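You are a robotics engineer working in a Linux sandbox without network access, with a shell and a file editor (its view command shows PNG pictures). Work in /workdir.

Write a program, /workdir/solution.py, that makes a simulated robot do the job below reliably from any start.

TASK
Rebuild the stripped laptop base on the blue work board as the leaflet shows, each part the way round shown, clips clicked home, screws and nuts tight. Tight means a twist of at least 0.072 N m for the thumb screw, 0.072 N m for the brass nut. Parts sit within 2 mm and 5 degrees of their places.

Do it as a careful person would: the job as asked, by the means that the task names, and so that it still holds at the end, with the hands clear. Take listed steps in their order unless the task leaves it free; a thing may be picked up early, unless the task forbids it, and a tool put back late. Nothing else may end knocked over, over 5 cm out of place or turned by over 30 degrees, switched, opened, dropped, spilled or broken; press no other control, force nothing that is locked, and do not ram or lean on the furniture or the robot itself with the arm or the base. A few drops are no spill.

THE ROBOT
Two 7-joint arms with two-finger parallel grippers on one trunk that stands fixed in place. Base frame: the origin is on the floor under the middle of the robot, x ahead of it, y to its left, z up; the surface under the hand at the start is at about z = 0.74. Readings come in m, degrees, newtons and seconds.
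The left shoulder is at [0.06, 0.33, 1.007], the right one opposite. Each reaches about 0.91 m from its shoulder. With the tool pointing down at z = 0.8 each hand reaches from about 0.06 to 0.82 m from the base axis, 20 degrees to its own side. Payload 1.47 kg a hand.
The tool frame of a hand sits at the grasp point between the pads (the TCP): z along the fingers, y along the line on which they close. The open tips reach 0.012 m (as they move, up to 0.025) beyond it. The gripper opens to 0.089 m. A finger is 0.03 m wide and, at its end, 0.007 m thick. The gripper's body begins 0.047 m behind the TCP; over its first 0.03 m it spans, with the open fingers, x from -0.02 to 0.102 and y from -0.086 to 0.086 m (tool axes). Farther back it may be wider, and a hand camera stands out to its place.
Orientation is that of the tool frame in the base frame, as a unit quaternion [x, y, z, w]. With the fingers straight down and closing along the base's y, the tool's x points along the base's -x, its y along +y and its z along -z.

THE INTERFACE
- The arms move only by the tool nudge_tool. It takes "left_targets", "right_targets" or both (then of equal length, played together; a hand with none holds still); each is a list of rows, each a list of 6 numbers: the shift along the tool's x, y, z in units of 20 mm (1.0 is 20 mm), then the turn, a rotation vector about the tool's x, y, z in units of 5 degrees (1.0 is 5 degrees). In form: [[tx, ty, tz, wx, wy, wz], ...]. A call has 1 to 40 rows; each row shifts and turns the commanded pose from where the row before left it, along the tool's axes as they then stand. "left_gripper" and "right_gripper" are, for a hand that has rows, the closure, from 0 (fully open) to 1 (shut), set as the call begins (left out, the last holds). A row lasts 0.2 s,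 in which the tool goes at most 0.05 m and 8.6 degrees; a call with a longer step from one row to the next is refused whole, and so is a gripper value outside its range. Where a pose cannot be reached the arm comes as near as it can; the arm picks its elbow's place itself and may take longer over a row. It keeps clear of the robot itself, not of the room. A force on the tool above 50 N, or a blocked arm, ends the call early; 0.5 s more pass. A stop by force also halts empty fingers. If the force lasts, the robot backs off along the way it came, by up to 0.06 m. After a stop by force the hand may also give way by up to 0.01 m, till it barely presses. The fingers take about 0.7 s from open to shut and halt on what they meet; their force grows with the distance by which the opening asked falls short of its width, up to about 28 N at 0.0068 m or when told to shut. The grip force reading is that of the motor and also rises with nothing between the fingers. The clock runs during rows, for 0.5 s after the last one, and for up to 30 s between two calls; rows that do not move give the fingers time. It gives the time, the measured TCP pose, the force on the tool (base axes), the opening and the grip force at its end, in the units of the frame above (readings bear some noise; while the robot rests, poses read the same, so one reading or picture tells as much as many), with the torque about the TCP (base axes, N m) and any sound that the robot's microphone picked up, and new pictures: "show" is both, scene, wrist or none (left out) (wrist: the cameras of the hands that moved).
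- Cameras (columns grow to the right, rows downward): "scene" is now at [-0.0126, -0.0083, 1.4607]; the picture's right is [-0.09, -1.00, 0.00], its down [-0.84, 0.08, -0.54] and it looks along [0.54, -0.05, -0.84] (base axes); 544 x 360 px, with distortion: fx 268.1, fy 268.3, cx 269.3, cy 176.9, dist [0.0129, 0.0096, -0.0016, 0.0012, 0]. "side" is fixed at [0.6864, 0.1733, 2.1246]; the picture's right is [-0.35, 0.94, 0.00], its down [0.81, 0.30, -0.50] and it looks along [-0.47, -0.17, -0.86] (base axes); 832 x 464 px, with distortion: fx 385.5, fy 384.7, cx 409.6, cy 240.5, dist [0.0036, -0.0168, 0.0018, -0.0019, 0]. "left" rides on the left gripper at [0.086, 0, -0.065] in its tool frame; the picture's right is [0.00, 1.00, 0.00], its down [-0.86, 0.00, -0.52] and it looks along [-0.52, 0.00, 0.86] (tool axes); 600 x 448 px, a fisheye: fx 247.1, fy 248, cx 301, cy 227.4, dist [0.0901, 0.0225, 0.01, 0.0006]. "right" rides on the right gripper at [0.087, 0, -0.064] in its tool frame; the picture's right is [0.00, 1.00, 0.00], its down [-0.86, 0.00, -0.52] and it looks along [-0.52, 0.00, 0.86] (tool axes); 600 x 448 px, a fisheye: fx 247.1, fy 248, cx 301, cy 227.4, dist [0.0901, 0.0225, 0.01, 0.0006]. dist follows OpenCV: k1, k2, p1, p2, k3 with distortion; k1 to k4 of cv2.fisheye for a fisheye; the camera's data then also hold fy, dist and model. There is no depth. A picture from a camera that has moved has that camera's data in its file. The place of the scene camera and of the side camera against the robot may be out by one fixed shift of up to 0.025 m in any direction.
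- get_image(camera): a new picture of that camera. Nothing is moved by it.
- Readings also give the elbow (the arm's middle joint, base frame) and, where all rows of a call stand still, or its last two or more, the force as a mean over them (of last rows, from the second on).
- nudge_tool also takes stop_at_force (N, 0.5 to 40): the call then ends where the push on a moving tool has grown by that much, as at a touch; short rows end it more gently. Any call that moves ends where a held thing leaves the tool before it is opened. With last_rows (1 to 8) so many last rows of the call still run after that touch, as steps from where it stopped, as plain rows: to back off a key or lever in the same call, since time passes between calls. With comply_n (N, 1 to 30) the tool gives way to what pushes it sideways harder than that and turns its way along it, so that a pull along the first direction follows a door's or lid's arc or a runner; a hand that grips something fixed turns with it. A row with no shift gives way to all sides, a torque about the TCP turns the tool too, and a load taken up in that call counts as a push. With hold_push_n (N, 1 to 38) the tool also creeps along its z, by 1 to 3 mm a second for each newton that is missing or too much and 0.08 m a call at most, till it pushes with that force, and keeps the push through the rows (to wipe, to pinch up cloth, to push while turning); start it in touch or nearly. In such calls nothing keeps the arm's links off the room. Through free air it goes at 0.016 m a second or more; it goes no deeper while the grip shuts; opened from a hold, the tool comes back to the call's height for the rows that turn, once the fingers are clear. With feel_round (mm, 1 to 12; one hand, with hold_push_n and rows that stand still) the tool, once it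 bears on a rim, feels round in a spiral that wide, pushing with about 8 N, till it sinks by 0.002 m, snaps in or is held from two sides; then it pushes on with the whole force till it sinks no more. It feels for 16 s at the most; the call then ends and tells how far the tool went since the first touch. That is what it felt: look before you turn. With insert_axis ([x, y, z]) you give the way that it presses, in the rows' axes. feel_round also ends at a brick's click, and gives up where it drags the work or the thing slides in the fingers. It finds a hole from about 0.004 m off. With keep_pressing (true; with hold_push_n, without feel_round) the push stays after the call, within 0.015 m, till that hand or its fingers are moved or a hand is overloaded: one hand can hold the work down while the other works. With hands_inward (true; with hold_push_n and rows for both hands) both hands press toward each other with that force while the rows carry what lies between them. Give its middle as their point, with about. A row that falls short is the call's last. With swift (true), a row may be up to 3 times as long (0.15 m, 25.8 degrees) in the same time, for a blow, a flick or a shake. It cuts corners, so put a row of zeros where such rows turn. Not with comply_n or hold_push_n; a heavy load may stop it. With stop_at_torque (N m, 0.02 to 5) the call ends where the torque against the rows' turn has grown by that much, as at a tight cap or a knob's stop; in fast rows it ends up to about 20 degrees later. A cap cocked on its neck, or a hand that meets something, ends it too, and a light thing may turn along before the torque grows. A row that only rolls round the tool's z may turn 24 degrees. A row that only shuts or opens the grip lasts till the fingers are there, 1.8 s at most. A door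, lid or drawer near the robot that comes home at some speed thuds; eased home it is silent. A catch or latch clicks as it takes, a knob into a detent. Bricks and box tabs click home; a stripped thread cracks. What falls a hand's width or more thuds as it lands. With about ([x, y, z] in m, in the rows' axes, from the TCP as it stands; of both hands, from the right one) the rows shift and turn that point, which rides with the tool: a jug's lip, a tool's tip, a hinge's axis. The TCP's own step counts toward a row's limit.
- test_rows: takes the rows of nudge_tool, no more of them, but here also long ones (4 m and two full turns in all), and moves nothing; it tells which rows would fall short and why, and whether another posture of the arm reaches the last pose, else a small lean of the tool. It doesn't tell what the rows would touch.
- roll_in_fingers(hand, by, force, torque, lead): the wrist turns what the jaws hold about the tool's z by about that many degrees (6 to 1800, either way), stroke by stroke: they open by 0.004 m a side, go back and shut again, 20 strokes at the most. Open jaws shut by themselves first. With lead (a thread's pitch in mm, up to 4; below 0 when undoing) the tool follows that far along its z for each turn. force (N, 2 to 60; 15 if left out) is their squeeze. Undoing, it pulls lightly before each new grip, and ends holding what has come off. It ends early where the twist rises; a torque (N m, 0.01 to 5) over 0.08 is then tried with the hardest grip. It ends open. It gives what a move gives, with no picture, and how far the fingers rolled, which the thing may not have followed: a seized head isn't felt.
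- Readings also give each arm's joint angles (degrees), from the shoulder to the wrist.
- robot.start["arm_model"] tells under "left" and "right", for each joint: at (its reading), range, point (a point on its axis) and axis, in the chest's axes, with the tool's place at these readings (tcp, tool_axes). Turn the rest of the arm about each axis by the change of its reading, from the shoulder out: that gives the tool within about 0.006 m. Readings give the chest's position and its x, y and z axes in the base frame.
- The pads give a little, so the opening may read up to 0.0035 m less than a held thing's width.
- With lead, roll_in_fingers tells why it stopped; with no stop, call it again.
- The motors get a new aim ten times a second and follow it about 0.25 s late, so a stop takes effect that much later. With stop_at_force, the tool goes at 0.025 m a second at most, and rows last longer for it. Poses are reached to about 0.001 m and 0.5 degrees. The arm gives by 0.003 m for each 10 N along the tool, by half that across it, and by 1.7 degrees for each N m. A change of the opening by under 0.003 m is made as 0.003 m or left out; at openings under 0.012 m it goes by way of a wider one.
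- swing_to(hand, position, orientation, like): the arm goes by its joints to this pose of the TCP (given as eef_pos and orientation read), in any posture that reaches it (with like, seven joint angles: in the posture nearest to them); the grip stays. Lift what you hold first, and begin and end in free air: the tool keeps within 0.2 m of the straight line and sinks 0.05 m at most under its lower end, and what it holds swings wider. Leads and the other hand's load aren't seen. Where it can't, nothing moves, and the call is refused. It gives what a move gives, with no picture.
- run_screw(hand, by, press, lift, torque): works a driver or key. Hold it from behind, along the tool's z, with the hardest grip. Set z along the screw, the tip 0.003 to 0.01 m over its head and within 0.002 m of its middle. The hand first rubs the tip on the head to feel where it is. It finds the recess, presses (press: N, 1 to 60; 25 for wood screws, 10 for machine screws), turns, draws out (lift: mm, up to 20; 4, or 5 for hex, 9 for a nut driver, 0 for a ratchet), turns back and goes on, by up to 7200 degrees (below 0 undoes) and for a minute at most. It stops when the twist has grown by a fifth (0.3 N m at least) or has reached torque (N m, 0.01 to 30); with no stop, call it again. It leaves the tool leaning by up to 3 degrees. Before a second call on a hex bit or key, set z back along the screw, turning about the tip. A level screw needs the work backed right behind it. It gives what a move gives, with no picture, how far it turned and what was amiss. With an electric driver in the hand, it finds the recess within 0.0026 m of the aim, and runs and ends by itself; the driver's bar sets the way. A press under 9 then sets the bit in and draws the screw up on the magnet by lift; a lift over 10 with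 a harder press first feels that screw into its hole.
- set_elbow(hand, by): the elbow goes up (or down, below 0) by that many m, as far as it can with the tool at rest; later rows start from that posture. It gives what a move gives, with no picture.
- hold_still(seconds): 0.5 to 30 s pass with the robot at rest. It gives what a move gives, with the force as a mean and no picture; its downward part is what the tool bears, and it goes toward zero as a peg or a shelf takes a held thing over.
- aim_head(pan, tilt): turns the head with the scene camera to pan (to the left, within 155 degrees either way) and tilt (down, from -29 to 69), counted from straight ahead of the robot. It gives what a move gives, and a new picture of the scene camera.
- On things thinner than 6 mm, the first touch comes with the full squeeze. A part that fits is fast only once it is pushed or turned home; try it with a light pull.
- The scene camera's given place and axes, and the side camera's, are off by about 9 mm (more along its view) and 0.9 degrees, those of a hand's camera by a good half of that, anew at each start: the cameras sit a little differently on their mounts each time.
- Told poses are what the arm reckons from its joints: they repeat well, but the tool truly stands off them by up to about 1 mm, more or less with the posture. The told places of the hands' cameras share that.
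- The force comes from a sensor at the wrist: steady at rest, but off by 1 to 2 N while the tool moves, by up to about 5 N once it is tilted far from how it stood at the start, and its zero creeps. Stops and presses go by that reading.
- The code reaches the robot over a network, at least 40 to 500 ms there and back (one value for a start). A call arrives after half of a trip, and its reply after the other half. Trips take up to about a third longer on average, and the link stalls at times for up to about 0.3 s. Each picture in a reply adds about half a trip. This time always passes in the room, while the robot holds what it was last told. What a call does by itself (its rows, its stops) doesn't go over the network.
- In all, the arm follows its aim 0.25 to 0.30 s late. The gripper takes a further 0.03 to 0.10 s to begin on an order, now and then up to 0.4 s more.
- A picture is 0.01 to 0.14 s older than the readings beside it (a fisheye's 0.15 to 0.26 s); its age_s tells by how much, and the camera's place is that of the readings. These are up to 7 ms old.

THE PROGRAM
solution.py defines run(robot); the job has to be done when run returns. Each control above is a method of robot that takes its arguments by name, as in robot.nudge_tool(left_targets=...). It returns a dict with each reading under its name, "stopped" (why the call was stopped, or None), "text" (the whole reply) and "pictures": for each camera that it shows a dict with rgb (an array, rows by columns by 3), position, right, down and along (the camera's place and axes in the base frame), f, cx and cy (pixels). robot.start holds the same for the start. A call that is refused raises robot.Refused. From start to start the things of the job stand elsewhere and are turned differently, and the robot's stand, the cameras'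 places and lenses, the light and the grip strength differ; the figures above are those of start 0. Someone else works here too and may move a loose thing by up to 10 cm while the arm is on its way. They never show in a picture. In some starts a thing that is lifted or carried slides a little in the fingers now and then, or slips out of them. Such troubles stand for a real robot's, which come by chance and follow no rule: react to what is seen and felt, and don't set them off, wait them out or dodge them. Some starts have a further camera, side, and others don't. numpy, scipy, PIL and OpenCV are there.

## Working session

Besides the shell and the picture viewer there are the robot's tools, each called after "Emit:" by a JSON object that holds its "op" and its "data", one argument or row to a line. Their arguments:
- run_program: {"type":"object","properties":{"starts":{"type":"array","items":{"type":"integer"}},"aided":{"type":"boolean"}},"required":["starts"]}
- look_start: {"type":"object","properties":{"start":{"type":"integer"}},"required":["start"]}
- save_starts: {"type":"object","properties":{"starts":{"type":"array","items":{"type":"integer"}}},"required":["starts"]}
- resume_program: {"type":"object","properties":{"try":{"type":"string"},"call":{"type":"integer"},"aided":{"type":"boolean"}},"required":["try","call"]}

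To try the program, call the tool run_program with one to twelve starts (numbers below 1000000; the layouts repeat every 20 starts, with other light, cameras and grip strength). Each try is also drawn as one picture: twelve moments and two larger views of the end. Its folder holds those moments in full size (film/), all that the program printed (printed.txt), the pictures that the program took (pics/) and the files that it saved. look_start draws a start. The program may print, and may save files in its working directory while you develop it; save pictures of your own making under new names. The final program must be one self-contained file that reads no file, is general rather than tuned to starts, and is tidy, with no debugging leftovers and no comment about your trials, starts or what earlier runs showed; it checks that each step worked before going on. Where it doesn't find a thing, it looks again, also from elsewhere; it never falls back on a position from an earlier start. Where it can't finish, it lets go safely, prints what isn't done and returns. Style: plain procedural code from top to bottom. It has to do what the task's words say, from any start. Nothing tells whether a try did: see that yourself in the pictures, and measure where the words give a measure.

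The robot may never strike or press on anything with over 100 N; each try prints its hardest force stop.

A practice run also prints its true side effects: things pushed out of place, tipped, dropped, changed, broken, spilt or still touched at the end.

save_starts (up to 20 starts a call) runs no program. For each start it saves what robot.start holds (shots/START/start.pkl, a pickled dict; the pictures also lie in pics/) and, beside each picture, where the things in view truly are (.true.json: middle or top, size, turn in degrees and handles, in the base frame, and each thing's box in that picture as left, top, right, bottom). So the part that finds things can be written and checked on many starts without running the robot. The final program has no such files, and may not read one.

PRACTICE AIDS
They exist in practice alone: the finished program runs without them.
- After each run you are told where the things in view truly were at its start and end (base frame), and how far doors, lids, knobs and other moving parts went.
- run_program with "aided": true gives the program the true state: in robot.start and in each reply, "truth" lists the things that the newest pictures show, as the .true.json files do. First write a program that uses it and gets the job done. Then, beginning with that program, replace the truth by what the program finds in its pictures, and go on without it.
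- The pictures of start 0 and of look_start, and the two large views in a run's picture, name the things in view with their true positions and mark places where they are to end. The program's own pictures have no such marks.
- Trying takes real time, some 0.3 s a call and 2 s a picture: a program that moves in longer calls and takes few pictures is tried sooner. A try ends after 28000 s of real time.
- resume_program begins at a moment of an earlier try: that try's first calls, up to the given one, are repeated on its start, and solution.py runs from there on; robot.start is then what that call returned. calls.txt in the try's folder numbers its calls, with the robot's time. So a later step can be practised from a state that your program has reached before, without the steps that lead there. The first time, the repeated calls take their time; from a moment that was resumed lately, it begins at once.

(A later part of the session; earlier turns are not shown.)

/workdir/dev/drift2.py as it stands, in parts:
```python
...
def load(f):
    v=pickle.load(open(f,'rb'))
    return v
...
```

```bash
cd /workdir/runs/041_start276; awk '/STEP 8/{f=1} f' log.txt | cut -c1-190 | grep -v " plan \| down \|in hand" | head -90
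```

```text
  23 p008   44.0 STEP 8 screw
  27 p010   51.9 examined screw 1 7.61 0.80 [[474.85  94.27 754.28] r[-122.2    4.7  127.2]] level 7.59 [[475.01  94.21 754.34] r[-125.2    4.   125.2]] [np.float64(3.1), np.float64(4.8), np
  29 p011   55.9 examined screw 2 7.24 0.72 [[474.64  94.21 753.62] r[-121.8    4.1  126.8]] level 7.21 [[474.87  94.08 753.54] r[-125.1    2.8  125. ]] [np.float64(3.2), np.float64(4.7), np
  32 p011   62.1 shut [[0.2  0.03 0.57] r[-0.2 -0.1 -0.1]] 14.80 [0.3 0.  0.4] 18.3
  36 p012   69.7 laid [-0.5  -0.05 -0.35] [0.3 0.  0. ]
  43 p014   87.0 examined screw 2 6.86 0.72 [[520.89 193.14 753.84] r[ 102.5   34.4 -105.5]] level 6.62 [[520.93 193.2  753.9 ] r[ 104.8   35.2 -103.7]] [np.float64(3.3), np.float64(3.8), np
  45 p015   92.3 examined screw 3 6.50 0.67 [[520.96 193.22 754.2 ] r[ 103.    34.1 -105. ]] level 6.42 [[521.01 193.25 754.28] r[ 104.9   34.7 -103.6]] [np.float64(3.3), np.float64(4.9), np
  48 p015   98.6 shut [[ 0.01  0.2  -0.03] r[ 0.1  0.  -0. ]] 12.40 [-0.3  0.   0.2] 20.1
  52 p016  107.2 offering [[ 0.53 -0.2  -0.38] r[ 0.1  0.1 -0.1]] [-14.5  24.   24.8 118.7  39.3  41.4  67.5]
  55 p017  112.7 offered [ 2.01 -0.71  1.25] 0.85 [[-44.09   0.82 -32.1 ] r[ 0.   0.2 -0.1]]
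  57 p018  115.1 offered [-0.49 -0.66  0.24] 0.72 [[ -1.25  -0.29 -19.57] r[ 0.1  0.6 -0.1]]
  60 p018  120.4 shut [[-0.07  0.27  0.49] r[-0.  -0.1  0.1]] 12.40 [ 2.4 -1.3 -0.1] 18.0
  68 p019  138.2    !! nudge_tool stopped in row 15 (right hand): the held thing left the tool; the commanded pose is now the measured one
  68 p019  138.2 LOST screw [[569.93 -86.41 777.38] r[  0.1  -0.1 -30.1]] 4.40
  70 p020  143.7 change [594.99 202.3  750.12] 0.73
  75 p022  156.0 examined screw 2 2.17 0.59 [[593.84 202.92 759.46] r[-177.8   -0.5   -2.7]] level 2.73 [[593.9  203.29 760.04] r[-180.    -0.5   -0. ]] [np.float64(3.0), np.float64(3.1), np
  77 p023  161.2 examined screw 3 2.24 0.61 [[593.88 203.04 758.79] r[-178.8    0.7   -4.4]] level 2.22 [[593.95 203.14 758.9 ] r[-180.     0.8   -0. ]] [np.float64(2.8), np.float64(2.9), np
  84 p025  174.2 examined screw 2 2.96 0.65 [[593.96 202.78 758.81] r[176.8  -0.3 -11.3]] level 2.72 [[594.03 202.78 760.17] r[180.   -0.1  -0. ]] [np.float64(3.2), np.float64(3.2), np.float
  86 p026  179.3 examined screw 3 0.22 0.29 [[585.88 218.87 757.38] r[-172.5    0.1   -5.2]] level 1.40 [[586.11 219.95 757.32] r[-180.     0.3   -0. ]] [np.float64(-0.2), np.float64(0.4), n
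  88 p027  183.3 examined screw 4 -0.41 0.29 [[590.91 219.53 758.98] r[-171.     0.1   -2. ]] level 0.92 [[591.36 220.76 760.37] r[-180.     0.3   -0. ]] [np.float64(0.9), np.float64(1.0), n
  91 p027  190.3 shut [[-0.37  0.05  1.21] r[0.  0.2 0.1]] 4.00 [-0.2  0.2 -0.1] 0.1
  97 p029  199.2 examined screw 2 0.84 0.44 [[607.28 200.2  758.42] r[178.    0.4 -10.9]] level 0.79 [[606.45 200.61 760.22] r[180.    0.1  -0. ]] [np.float64(1.6), np.float64(1.9), np.float
  99 p030  205.4 examined screw 3 0.05 0.40 [[606.09 209.49 756.48] r[-175.8   24.7    4.6]] level -0.03 [[606.02 209.89 756.4 ] r[-178.2   25.3   -0. ]] [np.float64(0.8), np.float64(1.0), n
 101 p031  208.6 examined screw 4 -1.01 0.38 [[604.43 206.17 748.97] r[179.7  -0.1   4.7]] level 1.21 [[604.68 206.78 750.09] r[180.   -0.1   0. ]] [np.float64(0.8), np.float64(1.2), np.floa
 104 p031  215.9 change [628.79 217.2  750.14] 0.69
 108 p033  221.3 examined screw 2 1.79 0.30 [[648.73 225.   757.52] r[155.1 -89.8  -0.7]] level 1.18 [[648.68 225.07 757.52] r[155.7 -90.3  -0. ]] [np.float64(0.6), np.float64(0.7), np.float
 110 p034  228.3 examined screw 3 1.45 0.23 [[648.72 225.05 757.64] r[-179.7   -0.5    3.3]] level 0.64 [[648.68 225.04 757.56] r[-180.    -0.6    0. ]] [np.float64(0.6), np.float64(0.7), np
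 110 p034  228.3 AGAIN
 114 p036  234.7 examined screw 2 4.26 0.53 [[621.26 222.34 753.37] r[  7.9 -14.7 -48.2]] level 3.50 [[620.15 222.35 752.9 ] r[  0.    0.  -48.5]] [np.float64(1.1), np.float64(1.2), np.float
 116 p037  240.8 examined screw 3 3.55 0.51 [[621.39 222.4  753.51] r[  0.9 -16.    1.3]] level 3.46 [[620.04 222.34 753.01] r[ 0.  -0.   1.6]] [np.float64(0.9), np.float64(1.1), np.float64(
 118 p038  244.7 examined screw 4 3.57 0.51 [[620.48 222.45 752.98] r[ 1.3 -4.6 -0.1]] level 3.46 [[620.34 222.41 753.47] r[ 0.  -0.   0.6]] [np.float64(1.1), np.float64(1.2), np.float64(2.7
 121 p038  251.2 shut [[ 0.05 -0.3  -0.09] r[ 0.  -0.1  0.3]] 4.80 [-0.3  0.1  0.2] 0.2
 127 p040  260.0 examined screw 2 1.38 0.43 [[623.07 222.81 752.94] r[-0.3 -3.8  0.7]] level 2.13 [[622.15 222.99 752.07] r[-0.  -0.   0.6]] [np.float64(0.8), np.float64(0.9), np.float64(1.7
 129 p041  265.2 examined screw 3 1.19 0.40 [[623.07 222.46 752.8 ] r[-2.4 -4.9  1.6]] level 1.79 [[622.02 222.93 752.29] r[-0.  -0.   1.7]] [np.float64(0.5), np.float64(0.8), np.float64(0.9
 132 p041  271.7 shut [[-0.21  0.19  0.19] r[-0.  -0.  -0.1]] 4.00 [-0.3  0.1 -0.3] 0.0
 138 p043  280.7 examined screw 2 2.05 0.48 [[625.58 222.63 753.25] r[1.8 0.8 3. ]] level 2.28 [[625.77 222.47 753.3 ] r[ 0.  -0.   3.1]] [np.float64(0.6), np.float64(0.8), np.float64(1.2)]
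 140 p044  285.8 examined screw 3 0.29 0.40 [[616.55 218.04 757.64] r[-26.7 172.6   1.7]] level 0.08 [[616.07 217.87 757.23] r[  27.6 -177.9   -0. ]] [np.float64(1.1), np.float64(1.3), np.fl
 142 p045  289.2 examined screw 4 0.89 0.38 [[620.   223.89 756.28] r[ 69.9  69.1 -69.8]] level 0.14 [[620.34 224.16 758.34] r[ 69.5  69.2 -69.7]] [np.float64(1.2), np.float64(1.3), np.float
 144 p046  296.6 examined screw 5 -0.13 0.39 [[615.82 217.39 756.93] r[-173.9   -0.2   -3.6]] level 0.42 [[615.78 217.79 757.26] r[-180.    -0.3    0. ]] [np.float64(1.1), np.float64(1.4), n
 152 p048  311.3 examined screw 2 2.91 0.53 [[617.91 217.04 754.09] r[ 1.   0.4 -1.2]] level 2.49 [[617.85 216.66 754.77] r[ 0.   0.  -1.2]] [np.float64(0.4), np.float64(0.5), np.float64(1.8
 154 p049  316.1 examined screw 3 -0.18 0.37 [[606.22 221.05 755.82] r[  -2.9 -174.7   -2.1]] level 1.73 [[606.46 221.35 755.04] r[  -2.8 -180.     0. ]] [np.float64(1.1), np.float64(1.2), n
 156 p050  319.4 examined screw 4 1.71 0.45 [[609.48 219.21 750.83] r[-14.9   3.4  -0.5]] level 3.05 [[610.84 221.32 748.62] r[-0.  -0.  -0.9]] [np.float64(1.0), np.float64(1.4), np.float64(
 160 p050  328.3 drag -3.99 [  3.11 -11.59   0.  ] [ 0.7 -0.2  1.5]
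 161 p050  330.7 dragged [ 2.65 -9.05  1.5 ] [-2.5  4.   6.1]
 166 p052  337.7 examined screw 2 3.40 0.35 [[613.59 215.11 752.  ] r[-3.1 -1.3  0.5]] level 3.27 [[613.26 216.13 749.57] r[-0.  -0.   0.4]] [np.float64(1.4), np.float64(1.4), np.float64(1.7
 168 p053  342.9 examined screw 3 2.57 0.36 [[613.78 213.88 750.71] r[-14.3  -0.6   1. ]] level 2.15 [[614.47 215.63 748.47] r[-0.  0.  1.]] [np.float64(1.5), np.float64(1.5), np.float64(1.7
 170 p054  347.5 examined screw 4 2.89 0.39 [[614.1  212.44 752.  ] r[-29.9  -2.8   1.2]] level 2.54 [[614.3  215.66 748.7 ] r[-0.   0.   1.2]] [np.float64(1.3), np.float64(1.5), np.float64(
 172 p055  351.6 examined screw 5 1.62 0.46 [[610.92 214.84 756.55] r[-177.5    0.3   -9.5]] level 2.29 [[610.99 214.96 756.62] r[180.   -0.2   0. ]] [np.float64(1.2), np.float64(1.2), np.fl
 172 p055  351.6 AGAIN
 176 p057  358.8 examined screw 2 3.06 0.41 [[612.64 212.65 752.04] r[-37.3   0.3   1.3]] level 2.65 [[613.32 216.58 747.77] r[-0.  -0.   1.1]] [np.float64(1.2), np.float64(1.4), np.float64(
 178 p058  364.4 examined screw 3 2.25 0.44 [[612.64 212.42 752.91] r[-47.4   0.2   1.8]] level 0.05 [[613.47 212.96 751.5 ] r[-90.    1.5   0.4]] [np.float64(1.2), np.float64(1.7), np.float
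 180 p059  368.8 examined screw 4 2.44 0.41 [[611.97 219.54 756.84] r[176.  -0.   1.]] level 2.55 [[611.88 219.44 756.81] r[180.   -0.1   0. ]] [np.float64(1.3), np.float64(1.3), np.float64(
 182 p060  372.9 examined screw 5 2.30 0.49 [[613.   213.29 750.15] r[-24.3   2.7   2.5]] level 3.16 [[613.21 216.62 746.9 ] r[-0.  -0.   2.4]] [np.float64(1.2), np.float64(1.3), np.float64(
 189 p062  385.6 examined screw 2 3.72 0.43 [[613.22 215.41 750.89] r[-3.6 -2.5  3.2]] level 3.42 [[613.04 216.39 748.27] r[-0.   0.   3.1]] [np.float64(1.4), np.float64(1.6), np.float64(2.2
 191 p063  391.8 examined screw 3 2.86 0.42 [[613.24 214.7  749.45] r[-12.   -4.1   3.8]] level 3.35 [[613.32 216.66 747.04] r[-0.  -0.   3.9]] [np.float64(1.6), np.float64(1.6), np.float64(
 198 p065  404.8 examined screw 2 2.49 0.37 [[612.87 214.49 751.28] r[-7.8 -0.8  4.9]] level 3.37 [[612.93 216.11 748.07] r[-0.  -0.   5.1]] [np.float64(1.4), np.float64(1.7), np.float64(2.0
 200 p066  409.7 examined screw 3 2.72 0.41 [[614.3  213.7  750.37] r[-16.7  -6.2   5.6]] level 3.29 [[614.06 215.41 748.62] r[0.  0.  5.7]] [np.float64(1.4), np.float64(1.6), np.float64(1.7
 204 p066  418.4 drag -4.09 [-8.49 -8.49  0.  ] [0.7 0.  1.6]
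 205 p066  420.7 dragged [-6.93 -6.27  1.6 ] [1.  3.9 6.2]
 210 p068  428.3 examined screw 2 1.98 0.51 [[605.56 193.42 757.33] r[-99.6 146.1  -9.1]] level 2.65 [[605.73 193.52 756.32] r[-101.6  148.6   -0. ]] [np.float64(1.4), np.float64(1.5), np.fl
 212 p069  433.8 examined screw 3 1.39 0.48 [[605.52 193.6  757.1 ] r[ 10.6 173.5  -5.8]] level 2.05 [[605.68 193.62 756.86] r[ 11.1 179.7  -0. ]] [np.float64(1.4), np.float64(1.4), np.float
 215 p069  440.8 change [628.73 197.2  750.12] 0.68
 219 p071  446.2 examined screw 2 3.13 0.34 [[629.71 197.34 753.87] r[4.  0.3 0.2]] level 2.97 [[629.94 196.79 755.19] r[0.  0.  0.2]] [np.float64(0.9), np.float64(1.2), np.float64(2.7)]
 221 p072  451.4 examined screw 3 1.05 0.32 [[630.67 198.43 758.19] r[178.3  -0.2  -7.6]] level 1.48 [[629.7  198.27 758.94] r[180.    0.2   0. ]] [np.float64(0.9), np.float64(1.3), np.float
 223 p073  457.1 examined screw 4 0.01 0.39 [[627.18 198.05 760.5 ] r[-179.3    0.8   -9.9]] level 1.65 [[627.25 197.46 761.9 ] r[-180.     0.2   -0. ]] [np.float64(1.3), np.float64(1.4), np
 226 p073  463.4 shut [[ 0.05 -0.26 -0.22] r[0.  0.1 0.1]] 4.40 [-0.4  0.  -0.4] 0.1
 232 p075  472.2 examined screw 2 0.47 0.37 [[619.01 214.75 757.95] r[-176.     0.5   -1.1]] level 1.46 [[619.04 214.93 757.77] r[-180.     0.4    0. ]] [np.float64(0.7), np.float64(0.7), np
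 234 p076  478.9 examined screw 3 0.01 0.35 [[618.9  214.66 756.87] r[-175.5   -0.2   -2. ]] level 0.92 [[618.71 215.02 755.04] r[180.    0.1  -0. ]] [np.float64(0.7), np.float64(0.8), np.fl
 241 p078  492.6 examined screw 2 2.73 0.38 [[621.04 203.43 757.67] r[166.5  47.8  -1.1]] level 1.29 [[621.29 202.12 757.16] r[172.9  50.   -0. ]] [np.float64(1.0), np.float64(1.0), np.float
 243 p079  497.7 examined screw 3 3.95 0.53 [[621.15 204.64 753.98] r[-5.  -0.7  0. ]] level 1.79 [[620.98 204.74 753.73] r[ 0.  -0.   0.1]] [np.float64(0.6), np.float64(1.4), np.float64(2.1
 245 p080  501.0 examined screw 4 1.94 0.50 [[619.09 204.82 753.43] r[0.4 2.3 0.6]] level 2.81 [[619.29 204.77 753.55] r[0.  0.  0.6]] [np.float64(0.7), np.float64(0.8), np.float64(1.6)]
 253 p082  516.5 examined screw 2 3.59 0.53 [[619.91 205.01 752.21] r[-0.9 -4.7  1.5]] level 3.69 [[618.79 205.14 750.77] r[-0.  -0.   1.5]] [np.float64(0.7), np.float64(0.9), np.float64(3.6
 255 p083  522.0 examined screw 3 1.56 0.51 [[619.63 205.75 751.42] r[-11.1  -5.3   1.1]] level 3.11 [[619.16 206.46 752.88] r[ 0.  -0.   1.3]] [np.float64(0.7), np.float64(1.0), np.float64(
 258 p083  528.4 shut [[-0.13 -0.47 -0.51] r[-0.1  0.1 -0.1]] 4.80 [-0.2  0.  -0.2] 0.1
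 264 p085  537.2 examined screw 2 1.07 0.52 [[618.55 206.07 752.76] r[-4.4  0.8  2. ]] level 3.77 [[618.66 206.97 752.6 ] r[-0.  -0.   1.5]] [np.float64(0.7), np.float64(0.8), np.float64(1.8
 266 p086  542.1 examined screw 3 1.68 0.55 [[619.18 205.78 750.93] r[-9.6 -5.3  2.9]] level 3.57 [[618.36 207.12 750.76] r[-0.  -0.   2.9]] [np.float64(0.6), np.float64(0.7), np.float64(2.7
 269 p086  548.7 shut [[-0.22 -0.14  0.02] r[ 0.2 -0.2 -0.1]] 4.00 [ 0.   0.3 -0.4] 0.0
 275 p088  557.5 examined screw 2 2.16 0.46 [[619.14 206.72 753.85] r[-3.3 -0.9  3.3]] level 3.36 [[618.99 207.6  750.45] r[-0.  -0.   3.1]] [np.float64(0.9), np.float64(1.3), np.float64(2.1
 277 p089  562.4 examined screw 3 0.92 0.35 [[621.44 207.84 756.14] r[-174.4   -0.3  -10.2]] level 1.88 [[622.34 207.02 757.38] r[180.    0.4   0. ]] [np.float64(0.7), np.float64(0.8), np.fl
 279 p090  568.1 examined screw 4 1.67 0.39 [[622.37 207.33 756.88] r[-177.6   -1.3  -12. ]] level 1.76 [[622.51 207.28 756.82] r[180.    1.4   0. ]] [np.float64(0.3), np.float64(0.4), np.fl
 291 p094  589.5 found screw [[ 705.31 -229.31  761.16] r[-125.5    5.7  123.8]] 2.08
 291 p094  589.5 found screw [[634.75  52.13 765.67] r[-151.9   88.9   -2.2]] 1.69
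 295 p096  601.7 examined screw 2 -0.26 0.34 [[ 698.73 -227.47  759.33] r[ 59.7  69.3 -65.1]] level -0.06 [[ 698.68 -227.25  758.95] r[ 60.5  74.5 -60.7]] [np.float64(0.1), np.float64(0.2), 
 303 p100  614.7 found screw [[ 651.64 -168.04  757.53] r[ 118.     6.  -128.4]] 3.50
 303 p100  614.7 found screw [[563.29 -82.5  772.54] r[-84.  159.1  -0.1]] 2.34
 307 p102  626.0 examined screw 2 1.86 0.48 [[ 652.2  -169.01  758.58] r[ 113.2    5.5 -134.4]] level 1.84 [[ 652.71 -168.97  759.09] r[ 123.9    7.2 -123.9]] [np.float64(1.9), np.float64(2.
 309 p103  631.5 examined screw 3 2.71 0.46 [[ 653.82 -169.36  756.94] r[ 7.3 88.3 -6.5]] level 2.64 [[ 653.47 -168.82  756.89] r[ 5.4 89.9 -4.4]] [np.float64(1.8), np.float64(2.4), np.float
 311 p104  636.9 examined screw 4 2.15 0.47 [[ 665.48 -172.64  757.09] r[-121.3   -1.9  132.4]] level 2.18 [[ 665.84 -172.69  758.23] r[-126.7   -1.3  126.7]] [np.float64(1.8), np.float64(2.
 313 p105  642.7 examined screw 5 2.14 0.48 [[ 665.54 -172.69  756.52] r[-118.1   -1.9  135.5]] level 2.06 [[ 665.9  -172.64  758.19] r[-126.9   -1.6  126.9]] [np.float64(2.1), np.float64(2.
 316 p105  649.1 shut [[ 0.   -0.03 -0.34] r[-0.1 -0.3  0.1]] 4.80 [0.  0.1 0.3] 0.1
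```

```bash
cd /workdir/runs/041_start276; awk '$1>=316' log.txt | sed 's/ level .*//' | cut -c1-170 | head -50; cd /workdir/dev; python - <<'EOF'
import pickle
for n in (8,19,20,100):
    v=pickle.load(open(f'/workdir/runs/041_start276/p{n:03d}.pkl','rb')); T=v['truth']; T=T['things'] if isinstance(T,dict) else T
    print(n,[(t['name'][-5:],t['centre']) for t in T if 'screw' in t['name'] or 'drive' in t['name']])
EOF
```

```text
 316 p105  649.1 shut [[ 0.   -0.03 -0.34] r[-0.1 -0.3  0.1]] 4.80 [0.  0.1 0.3] 0.1
 322 p107  657.5 examined screw 2 2.83 0.56 [[ 664.59 -176.13  757.08] r[ 0.5 92.  -0.3]]
 322 p107  657.5 plan right move [[-21.71   1.37  14.22] r[ 2.8 90.  -2.8]] 21.35 29.04 False False
 324 p108  662.2 examined screw 3 2.51 0.43 [[ 664.17 -173.71  756.91] r[ 0.5 85.7 -0.2]]
 324 p108  662.2 plan right move [[-21.7    1.59  17.22] r[ 3.3 90.  -3.3]] 21.34 29.42 False False
 326 p108  667.4 down -0.11 [-0.49  0.07  0.11] 20.80 [ 0.7 -0.2  0.2]
 327 p108  668.7 shut [[ 0.29 -0.07 -0.11] r[ 0.1  0.5 -0.1]] 3.60 [ 0.2 -0.3 -0.2] 0.0
 333 p110  679.1 examined screw 2 3.13 0.63 [[ 663.84 -192.24  755.3 ] r[-0.7 86.   0.6]]
 333 p110  679.1 plan right hand over [[-21.12  -1.76 -10.4 ] r[-3.7 89.9  3.7]] 21.33 5.02 True False
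 335 p111  691.1 examined screw 3 2.14 0.50 [[ 663.18 -181.79  756.46] r[-5.3 94.7  4.6]]
 335 p111  691.1 plan right hand over [[-21.4   -1.56 -10.4 ] r[-3.3 90.   3.3]] 21.34 26.75 False False
 337 p112  694.5 examined screw 4 2.05 0.47 [[ 663.48 -181.76  755.65] r[-5.9 85.9  3.7]]
 337 p112  694.5 plan right move [[-21.76  -1.37   2.2 ] r[67.5 71.9 71.9]] 23.80 28.54 False False
 339 p113  700.3 examined screw 5 2.14 0.47 [[ 663.08 -185.8   756.33] r[-1.1 89.   1.1]]
 339 p113  700.3 plan right hand over [[-21.42  -1.12 -10.4 ] r[-2.4 90.   2.4]] 21.35 2.81 False False
 342 p113  709.5 down -0.30 [-0.01 -0.5   0.3 ] 21.20 [ 0.5 -0.1  0. ]
 343 p113  710.9 shut [[-0.09  0.4  -0.1 ] r[ 0.1 -0.1 -0.1]] 4.40 [0.5 0.  0.1] 0.1
 349 p115  720.0 examined screw 2 4.74 0.49 [[565.07 -80.95 763.9 ] r[   1.8   -2.  -122.3]]
 349 p115  720.0 plan right put [[-0.    0.   31.43] r[ 127.3 -127.3    0. ]] 21.30 0.02 False False
 351 p116  725.2 examined screw 3 4.07 0.51 [[565.92 -81.77 763.27] r[   4.8   -9.2 -126.1]]
 351 p116  725.2 plan right put [[-0.    0.   31.43] r[ 127.3 -127.3    0. ]] 21.30 0.01 False False
 353 p116  730.8 down -0.88 [-0.1   0.25  0.88] 21.20 [ 0.1 -0.3  0.3]
 354 p116  732.1 shut [[-0.21 -0.1  -0.33] r[-0.2  0.2 -0.1]] 12.00 [ 0.  -0.3  0.3] 18.6
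 355 p117  732.1 in hand [-0.61  0.09 -0.34] [ 0.02 -0.24 -0.  ]
 360 p119  739.5 slip 0.21 0.22 [ 1.9  -0.02 -1.81] [-0.01  0.08 -0.01]
 360 p119  739.5 host mainboard [ 0.04 -0.17  0.18] [0.02 0.06 0.28] 0.51
 361 p119  743.2 touch [[-0.13  0.65  4.16] r[-0.   0.2 -0.1]] [ 0.3 -0.3  0.3] [0.04 0.06 0.04] 12.00
 362 p119  760.7    !! nudge_tool the right tool went since the first touch: [0.0038, 0.0015, -0.0049]
 362 p119  760.7 felt [[-3.54  3.54 -0.73] r[ 0.5  0.3 -0.7]] [2.5 2.4 4.1]
 363 p119  762.3 eased [[-2.61  1.53 -0.74] r[0.  0.4 0.4]] [1.9 2.5 1.8]
 364 p119  766.8 turned [[-1.09 -1.11 -0.01] r[   0.4   -0.  -105.3]] [1.4 1.2 5.2] [ 0.07 -0.04  0.05]
 365 p119  768.7 pulled [[-0.2  -1.94 -2.31] r[   0.4    0.4 -105.3]] [ 0.3 -0.6  0. ]
 371 p121  782.9 slip 0.69 0.62 [-2.45 -0.31  1.46] [-0.07 -0.08 -0.  ]
 371 p121  782.9 afresh [-1.97 -0.98 -0.42] [-0.42 -0.44 -0.  ] 0.54
 371 p121  782.9 host mainboard [-0.67 -0.67 -0.2 ] [0.03 0.01 0.08] 0.54
 372 p121  787.4 touch [[ 0.33  0.17 -0.02] r[-0.   0.1 -0.1]] [ 0.1 -0.5  0.8] [0.03 0.04 0.02] 12.00
 373 p121  804.9    !! nudge_tool the right tool went since the first touch: [-0.0006, -0.0018, 0.0]
 373 p121  804.9 felt [[ 1.36  0.72 -0.33] r[-0.1  0.3  0.9]] [0.1 2.4 5. ]
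 374 p121  806.5 eased [[ 1.35  0.77 -0.23] r[0.  0.3 0.5]] [2.2 4.1 0.6]
 375 p121  811.0 turned [[ 0.61 -1.37 -0.69] r[  -0.    -0.2 -105. ]] [0.7 2.9 5.9] [0.14 0.08 0.05]
 376 p121  812.9 pulled [[ 0.32 -1.9  -1.4 ] r[   0.1    0.1 -105. ]] [-0.2  2.9  0.3]
 380 p121  822.4 laid [-0.44  0.22 -0.48] [ 0.4 -0.2  0.4]
 381 p121  822.4 TIME LIMIT
8 [('drive', [0.61, 0.135, 0.752]), ('screw', [0.482, 0.356, 0.754]), ('screw', [0.472, 0.095, 0.754])]
19 [('drive', [0.61, 0.135, 0.752]), ('screw', [0.482, 0.356, 0.754]), ('screw', [0.56, 0.132, 0.813])]
20 [('drive', [0.613, 0.203, 0.752]), ('screw', [0.482, 0.356, 0.754]), ('screw', [0.567, -0.082, 0.766])]
100 [('drive', [0.613, 0.197, 0.752]), ('screw', [0.482, 0.356, 0.754])]
```

```bash
cd /workdir/dev; sed -n '/direct = name in THREADED/,/^def start_thread/p' p9_handle.py; cat drift.py | head -40; cat ends.py; sed -n '/^def examine/,/^def reversed_in/p' p5b_fallen.py p5_look.py | head -70
```

```text
    direct = name in THREADED and best_turn(name, taker, seat, held, 315)[0] < 25
    taking = {"hand": taker, "pose": thing["pose"], "held": held, "tool": thing["pose"] @ held, "width": width, "gap": width + 8,
              "grounded": False, "purpose": "put" if direct else "move"}
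    move({taker: [taking["tool"] @ shift(0, 0, -15)]}, {taker: taking["gap"]}, stride=4, rest=1)
    if agreement > 0.25 and holds(plan) and not (name == "screw" and shows_other_end(thing["pose"], views)) and take(thing, taking):
        set_gap(giver, min(plan["width"] + 10, FULL_GAP))
        aside = shift(*-10 * thing["pose"][:3, 2]) @ aim_of(giver)
        move({giver: [aside, aside @ shift(0, 0, -50)]}, stride=15)
        park(giver)
        unwind(taker)
        thing["upended"] = False
        return taking
    park(taker)
    lay_down(thing, plan, seat)
    return None


# ---------------------------------------------------------------- fitting parts

PATIENCE = 1000  # seconds for one part


def refit_host(step, views, extra=()):
    """Fits the base or the mainboard to views from near a seat, and lets all that is fitted follow."""
    host = host_of(step)
    blockers = [(SHAPES[t["name"]], t["pose"]) for t in built() if t is not host and t is not world["base"]]
    pose, agreement = fit(SHAPES[host["name"]], host["pose"], views, [2, 2, 0.6, 0.15, 0.15, 0.6], (6, 3, 2, 1.5), blockers=blockers + list(extra))
    note("host", host["name"], (pose @ shift(*step[2]))[:3, 3] - seat_of(step)[:3, 3], rotation_of(inverse(host["pose"]) @ pose), agreement)
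    if agreement > 0.3:
        change = pose @ inverse(host["pose"])
        for thing in built():
            thing["pose"] = change @ thing["pose"]


def follow_slip(thing, plan, view, afresh):
    """Corrects the grip for any slide since the thing was taken; afresh, it goes by this view alone."""
    unmoved = unlikeness(plan["surface"], plan["seen"], view)
    if unmoved > 0.08:
        slides = [seen_in_hand(thing, shift(x, 0, z) @ plan["seen"], view)[0] for x, z in ((0, 0), (0, 3), (0, 6), (0, 9), (5, 0), (-5, 0))]
        seen = min(slides, key=lambda slide: unlikeness(plan["surface"], slide, view))
        note("slip", unmoved, unlikeness(plan["surface"], seen, view), (seen - plan["seen"])[:3, 3], rotation_of(seen @ inverse(plan["seen"])))
        if unlikeness(plan["surface"], seen, view) < 0.6 * unmoved:
            plan.update(grip=seen @ inverse(plan["seen"]) @ plan["grip"], seen=seen)
    if afresh:
        seen, agreement = seen_in_hand(thing, plan["seen"], view)
        note("afresh", (seen - plan["grip"])[:3, 3], rotation_of(seen @ inverse(plan["grip"])), agreement)
        if agreement > 0.3:
            plan["grip"] = seen


def start_thread(hand):
import sys,json,glob,os
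import core; from core import *
core.note=lambda *a:None
import data
def view_of(f):
    j=json.load(open(f)); j['rgb']=cv2.imread(f[:-5]+'.png')[...,::-1]
    v=make_view('cam',j) if False else None
    cam=f.split('_')[-1][:-5]
    view={k:j[k] for k in ("f","fy","cx","cy","dist","model")}
    view.update(camera=cam,pose=shift(*1000*np.array(j['position'])),blockers=[],picture=j['rgb'].astype(np.float32))
    view['pose'][:3,:3]=np.array([j['right'],j['down'],j['along']]).T
    view['tones']=tones_of(view['picture'])
    if cam not in world['rays']: world['rays'][cam]=lines_of_sight(view)
    return view
def overviews(d):
    out=[]
    for f in sorted(glob.glob(d+'/pics/*.json')):
        if '.true' in f or '/000_' in f: continue
        j=json.load(open(f))
        if 0.98<j['position'][2]<0.996 and j['along'][0]<-0.45 and abs(j['along'][1])<0.08: out.append(f)
    return out
if __name__=='__main__':
  for r in sys.argv[1:]:
    d='/workdir/runs/'+r; s=int(r.split('start')[1]); world.update(rays={})
    base=data.true_base(s)
    rows={i:[] for i in range(8)}; names=[]; good={}
    for f in overviews(d):
        v=view_of(f); names.append(os.path.basename(f)[:5])
        cam=v['camera']
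        if cam not in good:
            good[cam]=max((fit(SHAPES['base'],shift(x,y,0)@base,[v],[9,9,9,1.5,1.5,2],(8,4,2,1.5)) for x in (-7,0,7) for y in (-7,0,7)),key=lambda f:f[1])[0]
        b=fit(SHAPES['base'],good[cam],[v],[3,3,1,.3,.3,1],(4,2,1.5))[0]
        for i,st in enumerate(STEPS[:8]):
            p,a=fit(SHAPES[st[0]],b@shift(*st[2]),[v],[2,2,.01,.01,.01,2],(5,3,2,1.5))
            e=inverse(b@shift(*st[2]))@p
            rows[i].append((e[0,3],e[1,3],wrap(yaw_of(e)),a))
    out=''
    for i in range(8):
        R=np.array(rows[i]); late=R[-8:]
        jumps=[(names[k],np.round(R[k,:2]-R[k-1,:2],1).tolist()) for k in range(i+3,len(R)) if R[k,3]>.3 and R[k-1,3]>.3 and np.hypot(*(R[k,:2]-R[k-1,:2]))>1.0]
import sys; sys.path.insert(0,'/workdir/dev')
from drift import *
import crop
def sheet(runs,out):
    tiles=[]
    for r in runs:
        d='/workdir/runs/'+r; s=int(r.split('start')[1]); world.update(rays={})
        f=overviews(d)[-1]; v=view_of(f); base=data.true_base(s)
        b=max((fit(SHAPES['base'],shift(x,y,0)@base,[v],[9,9,9,1.5,1.5,2],(8,4,2,1.5)) for x in (-10,-5,0,5,10) for y in (-10,-5,0,5,10)),key=lambda f:f[1])[0]
        m=fit(SHAPES['mainboard'],b@shift(*STEPS[7][2]),[v],[1,1,.01,.01,.01,1],(3,2,1.5))[0]
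        line=f'{r} {os.path.basename(f)[:5]}'
        for st in STEPS[:18]:
            h=b if st[1]=='base' else m
            if st[0]=='processor': continue
            p,a=fit(SHAPES[st[0]],h@shift(*st[2]),[v],[2,2,.01,.01,.01,2],(4,3,2,1.5))
            e=inverse(h@shift(*st[2]))@p
            line+=f' {st[0][:3]} {math.hypot(*e[:2,3]):.1f}/{a:.1f}'
        print(line,flush=True)
        px=2.0
        g=np.stack(np.meshgrid(np.arange(110,-110,-1/px),np.arange(155,-155,-1/px),[9.],indexing='ij'),-1)[:,:,0]
        uv=project(v,carry(b,g)).astype(np.float32)
        t=cv2.remap(v['picture'][...,::-1].astype(np.uint8),uv[...,0],uv[...,1],cv2.INTER_CUBIC)
        cv2.putText(t,str(s),(250,30),0,0.9,(0,0,255),2); tiles.append(t)
    while len(tiles)%2: tiles.append(tiles[0]*0)
    cv2.imwrite(out,np.vstack([np.hstack(tiles[i:i+2]) for i in range(0,len(tiles),2)]))
if __name__=='__main__': sheet(sys.argv[2:],sys.argv[1])
def examine(thing, views):
    """The best sighting of a thing at about its last known place, with all the poses that look alike tried out.

    The view that is most nearly from above shows best which way a screw points."""
    name, known = thing["name"], thing["pose"]
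    judges = [max(views, key=lambda view: unit(view["pose"][:3, 3] - known[:3, 3])[2])] if name == "screw" else views
    extent, count = ((22, 22), 3) if thing["fallen"] else ((14, 14), 2)
    poses = [known] + candidates(name, views[:1], middle_of(name, known)[:2], extent, corners_of(SHAPES[name], known)[:, 2].min(), count)
    sightings = [sighting_of(name, pose, judges) for pose in poses]
    if thing["fallen"]:
        sightings += [rated(name, pose, judges, [3, 3, 3, 7, 7, 7], (6, 6, 2.5, 1.5)) for pose in tumbled(thing, views, 14)]
    best = max(sightings, key=rating_of)
    centre = shift(*SHAPES[name][0]["middle"])
    start = (laid_flat(name, best["pose"]) if name == "speaker" else best["pose"]) @ centre
    start = shift(*start[:3, 3]) if name in ROUND else start
    others = [sighting_of(name, start @ change @ inverse(centre), judges) for change in LOOKALIKES.get(name, [turn("z", 180)])]
    best = max([best] + others, key=rating_of)
    if len(judges) < len(views):
        best = sighting_of(name, best["pose"], views)
    level = rated(name, laid_flat(name, best["pose"]), views, [2, 2, 2 if len(views) > 1 else 0.5, 0.1, 0.1, 4], (3, 2, 1.5))
    note("examined", name, len(views), best["rating"], best["agreement"], best["pose"], "level", level["rating"], level["pose"], sorted([round(o["rating"], 1) for o in others])[-3:])
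    if level["rating"] > best["rating"] - (1.5 if name == "cell" and unrest(name, level["pose"]) < 1 else 0.3):
        best = level
    if name in ROUND:
        pose = best["pose"] @ UPENDED[name] if best["pose"][2, 2] < -0.7 else best["pose"]
        if reversed_in(name, pose, views) or name == "nut" and pose[2, 2] > 0.7 and (thing.get("upended") or shows_collar(pose, views)):
            pose = pose @ UPENDED[name]
        best["pose"] = frame(pose[:3, 3], pose[:3, 2], known[:3, 0] + 0.01 * known[:3, 1])
    return best
```

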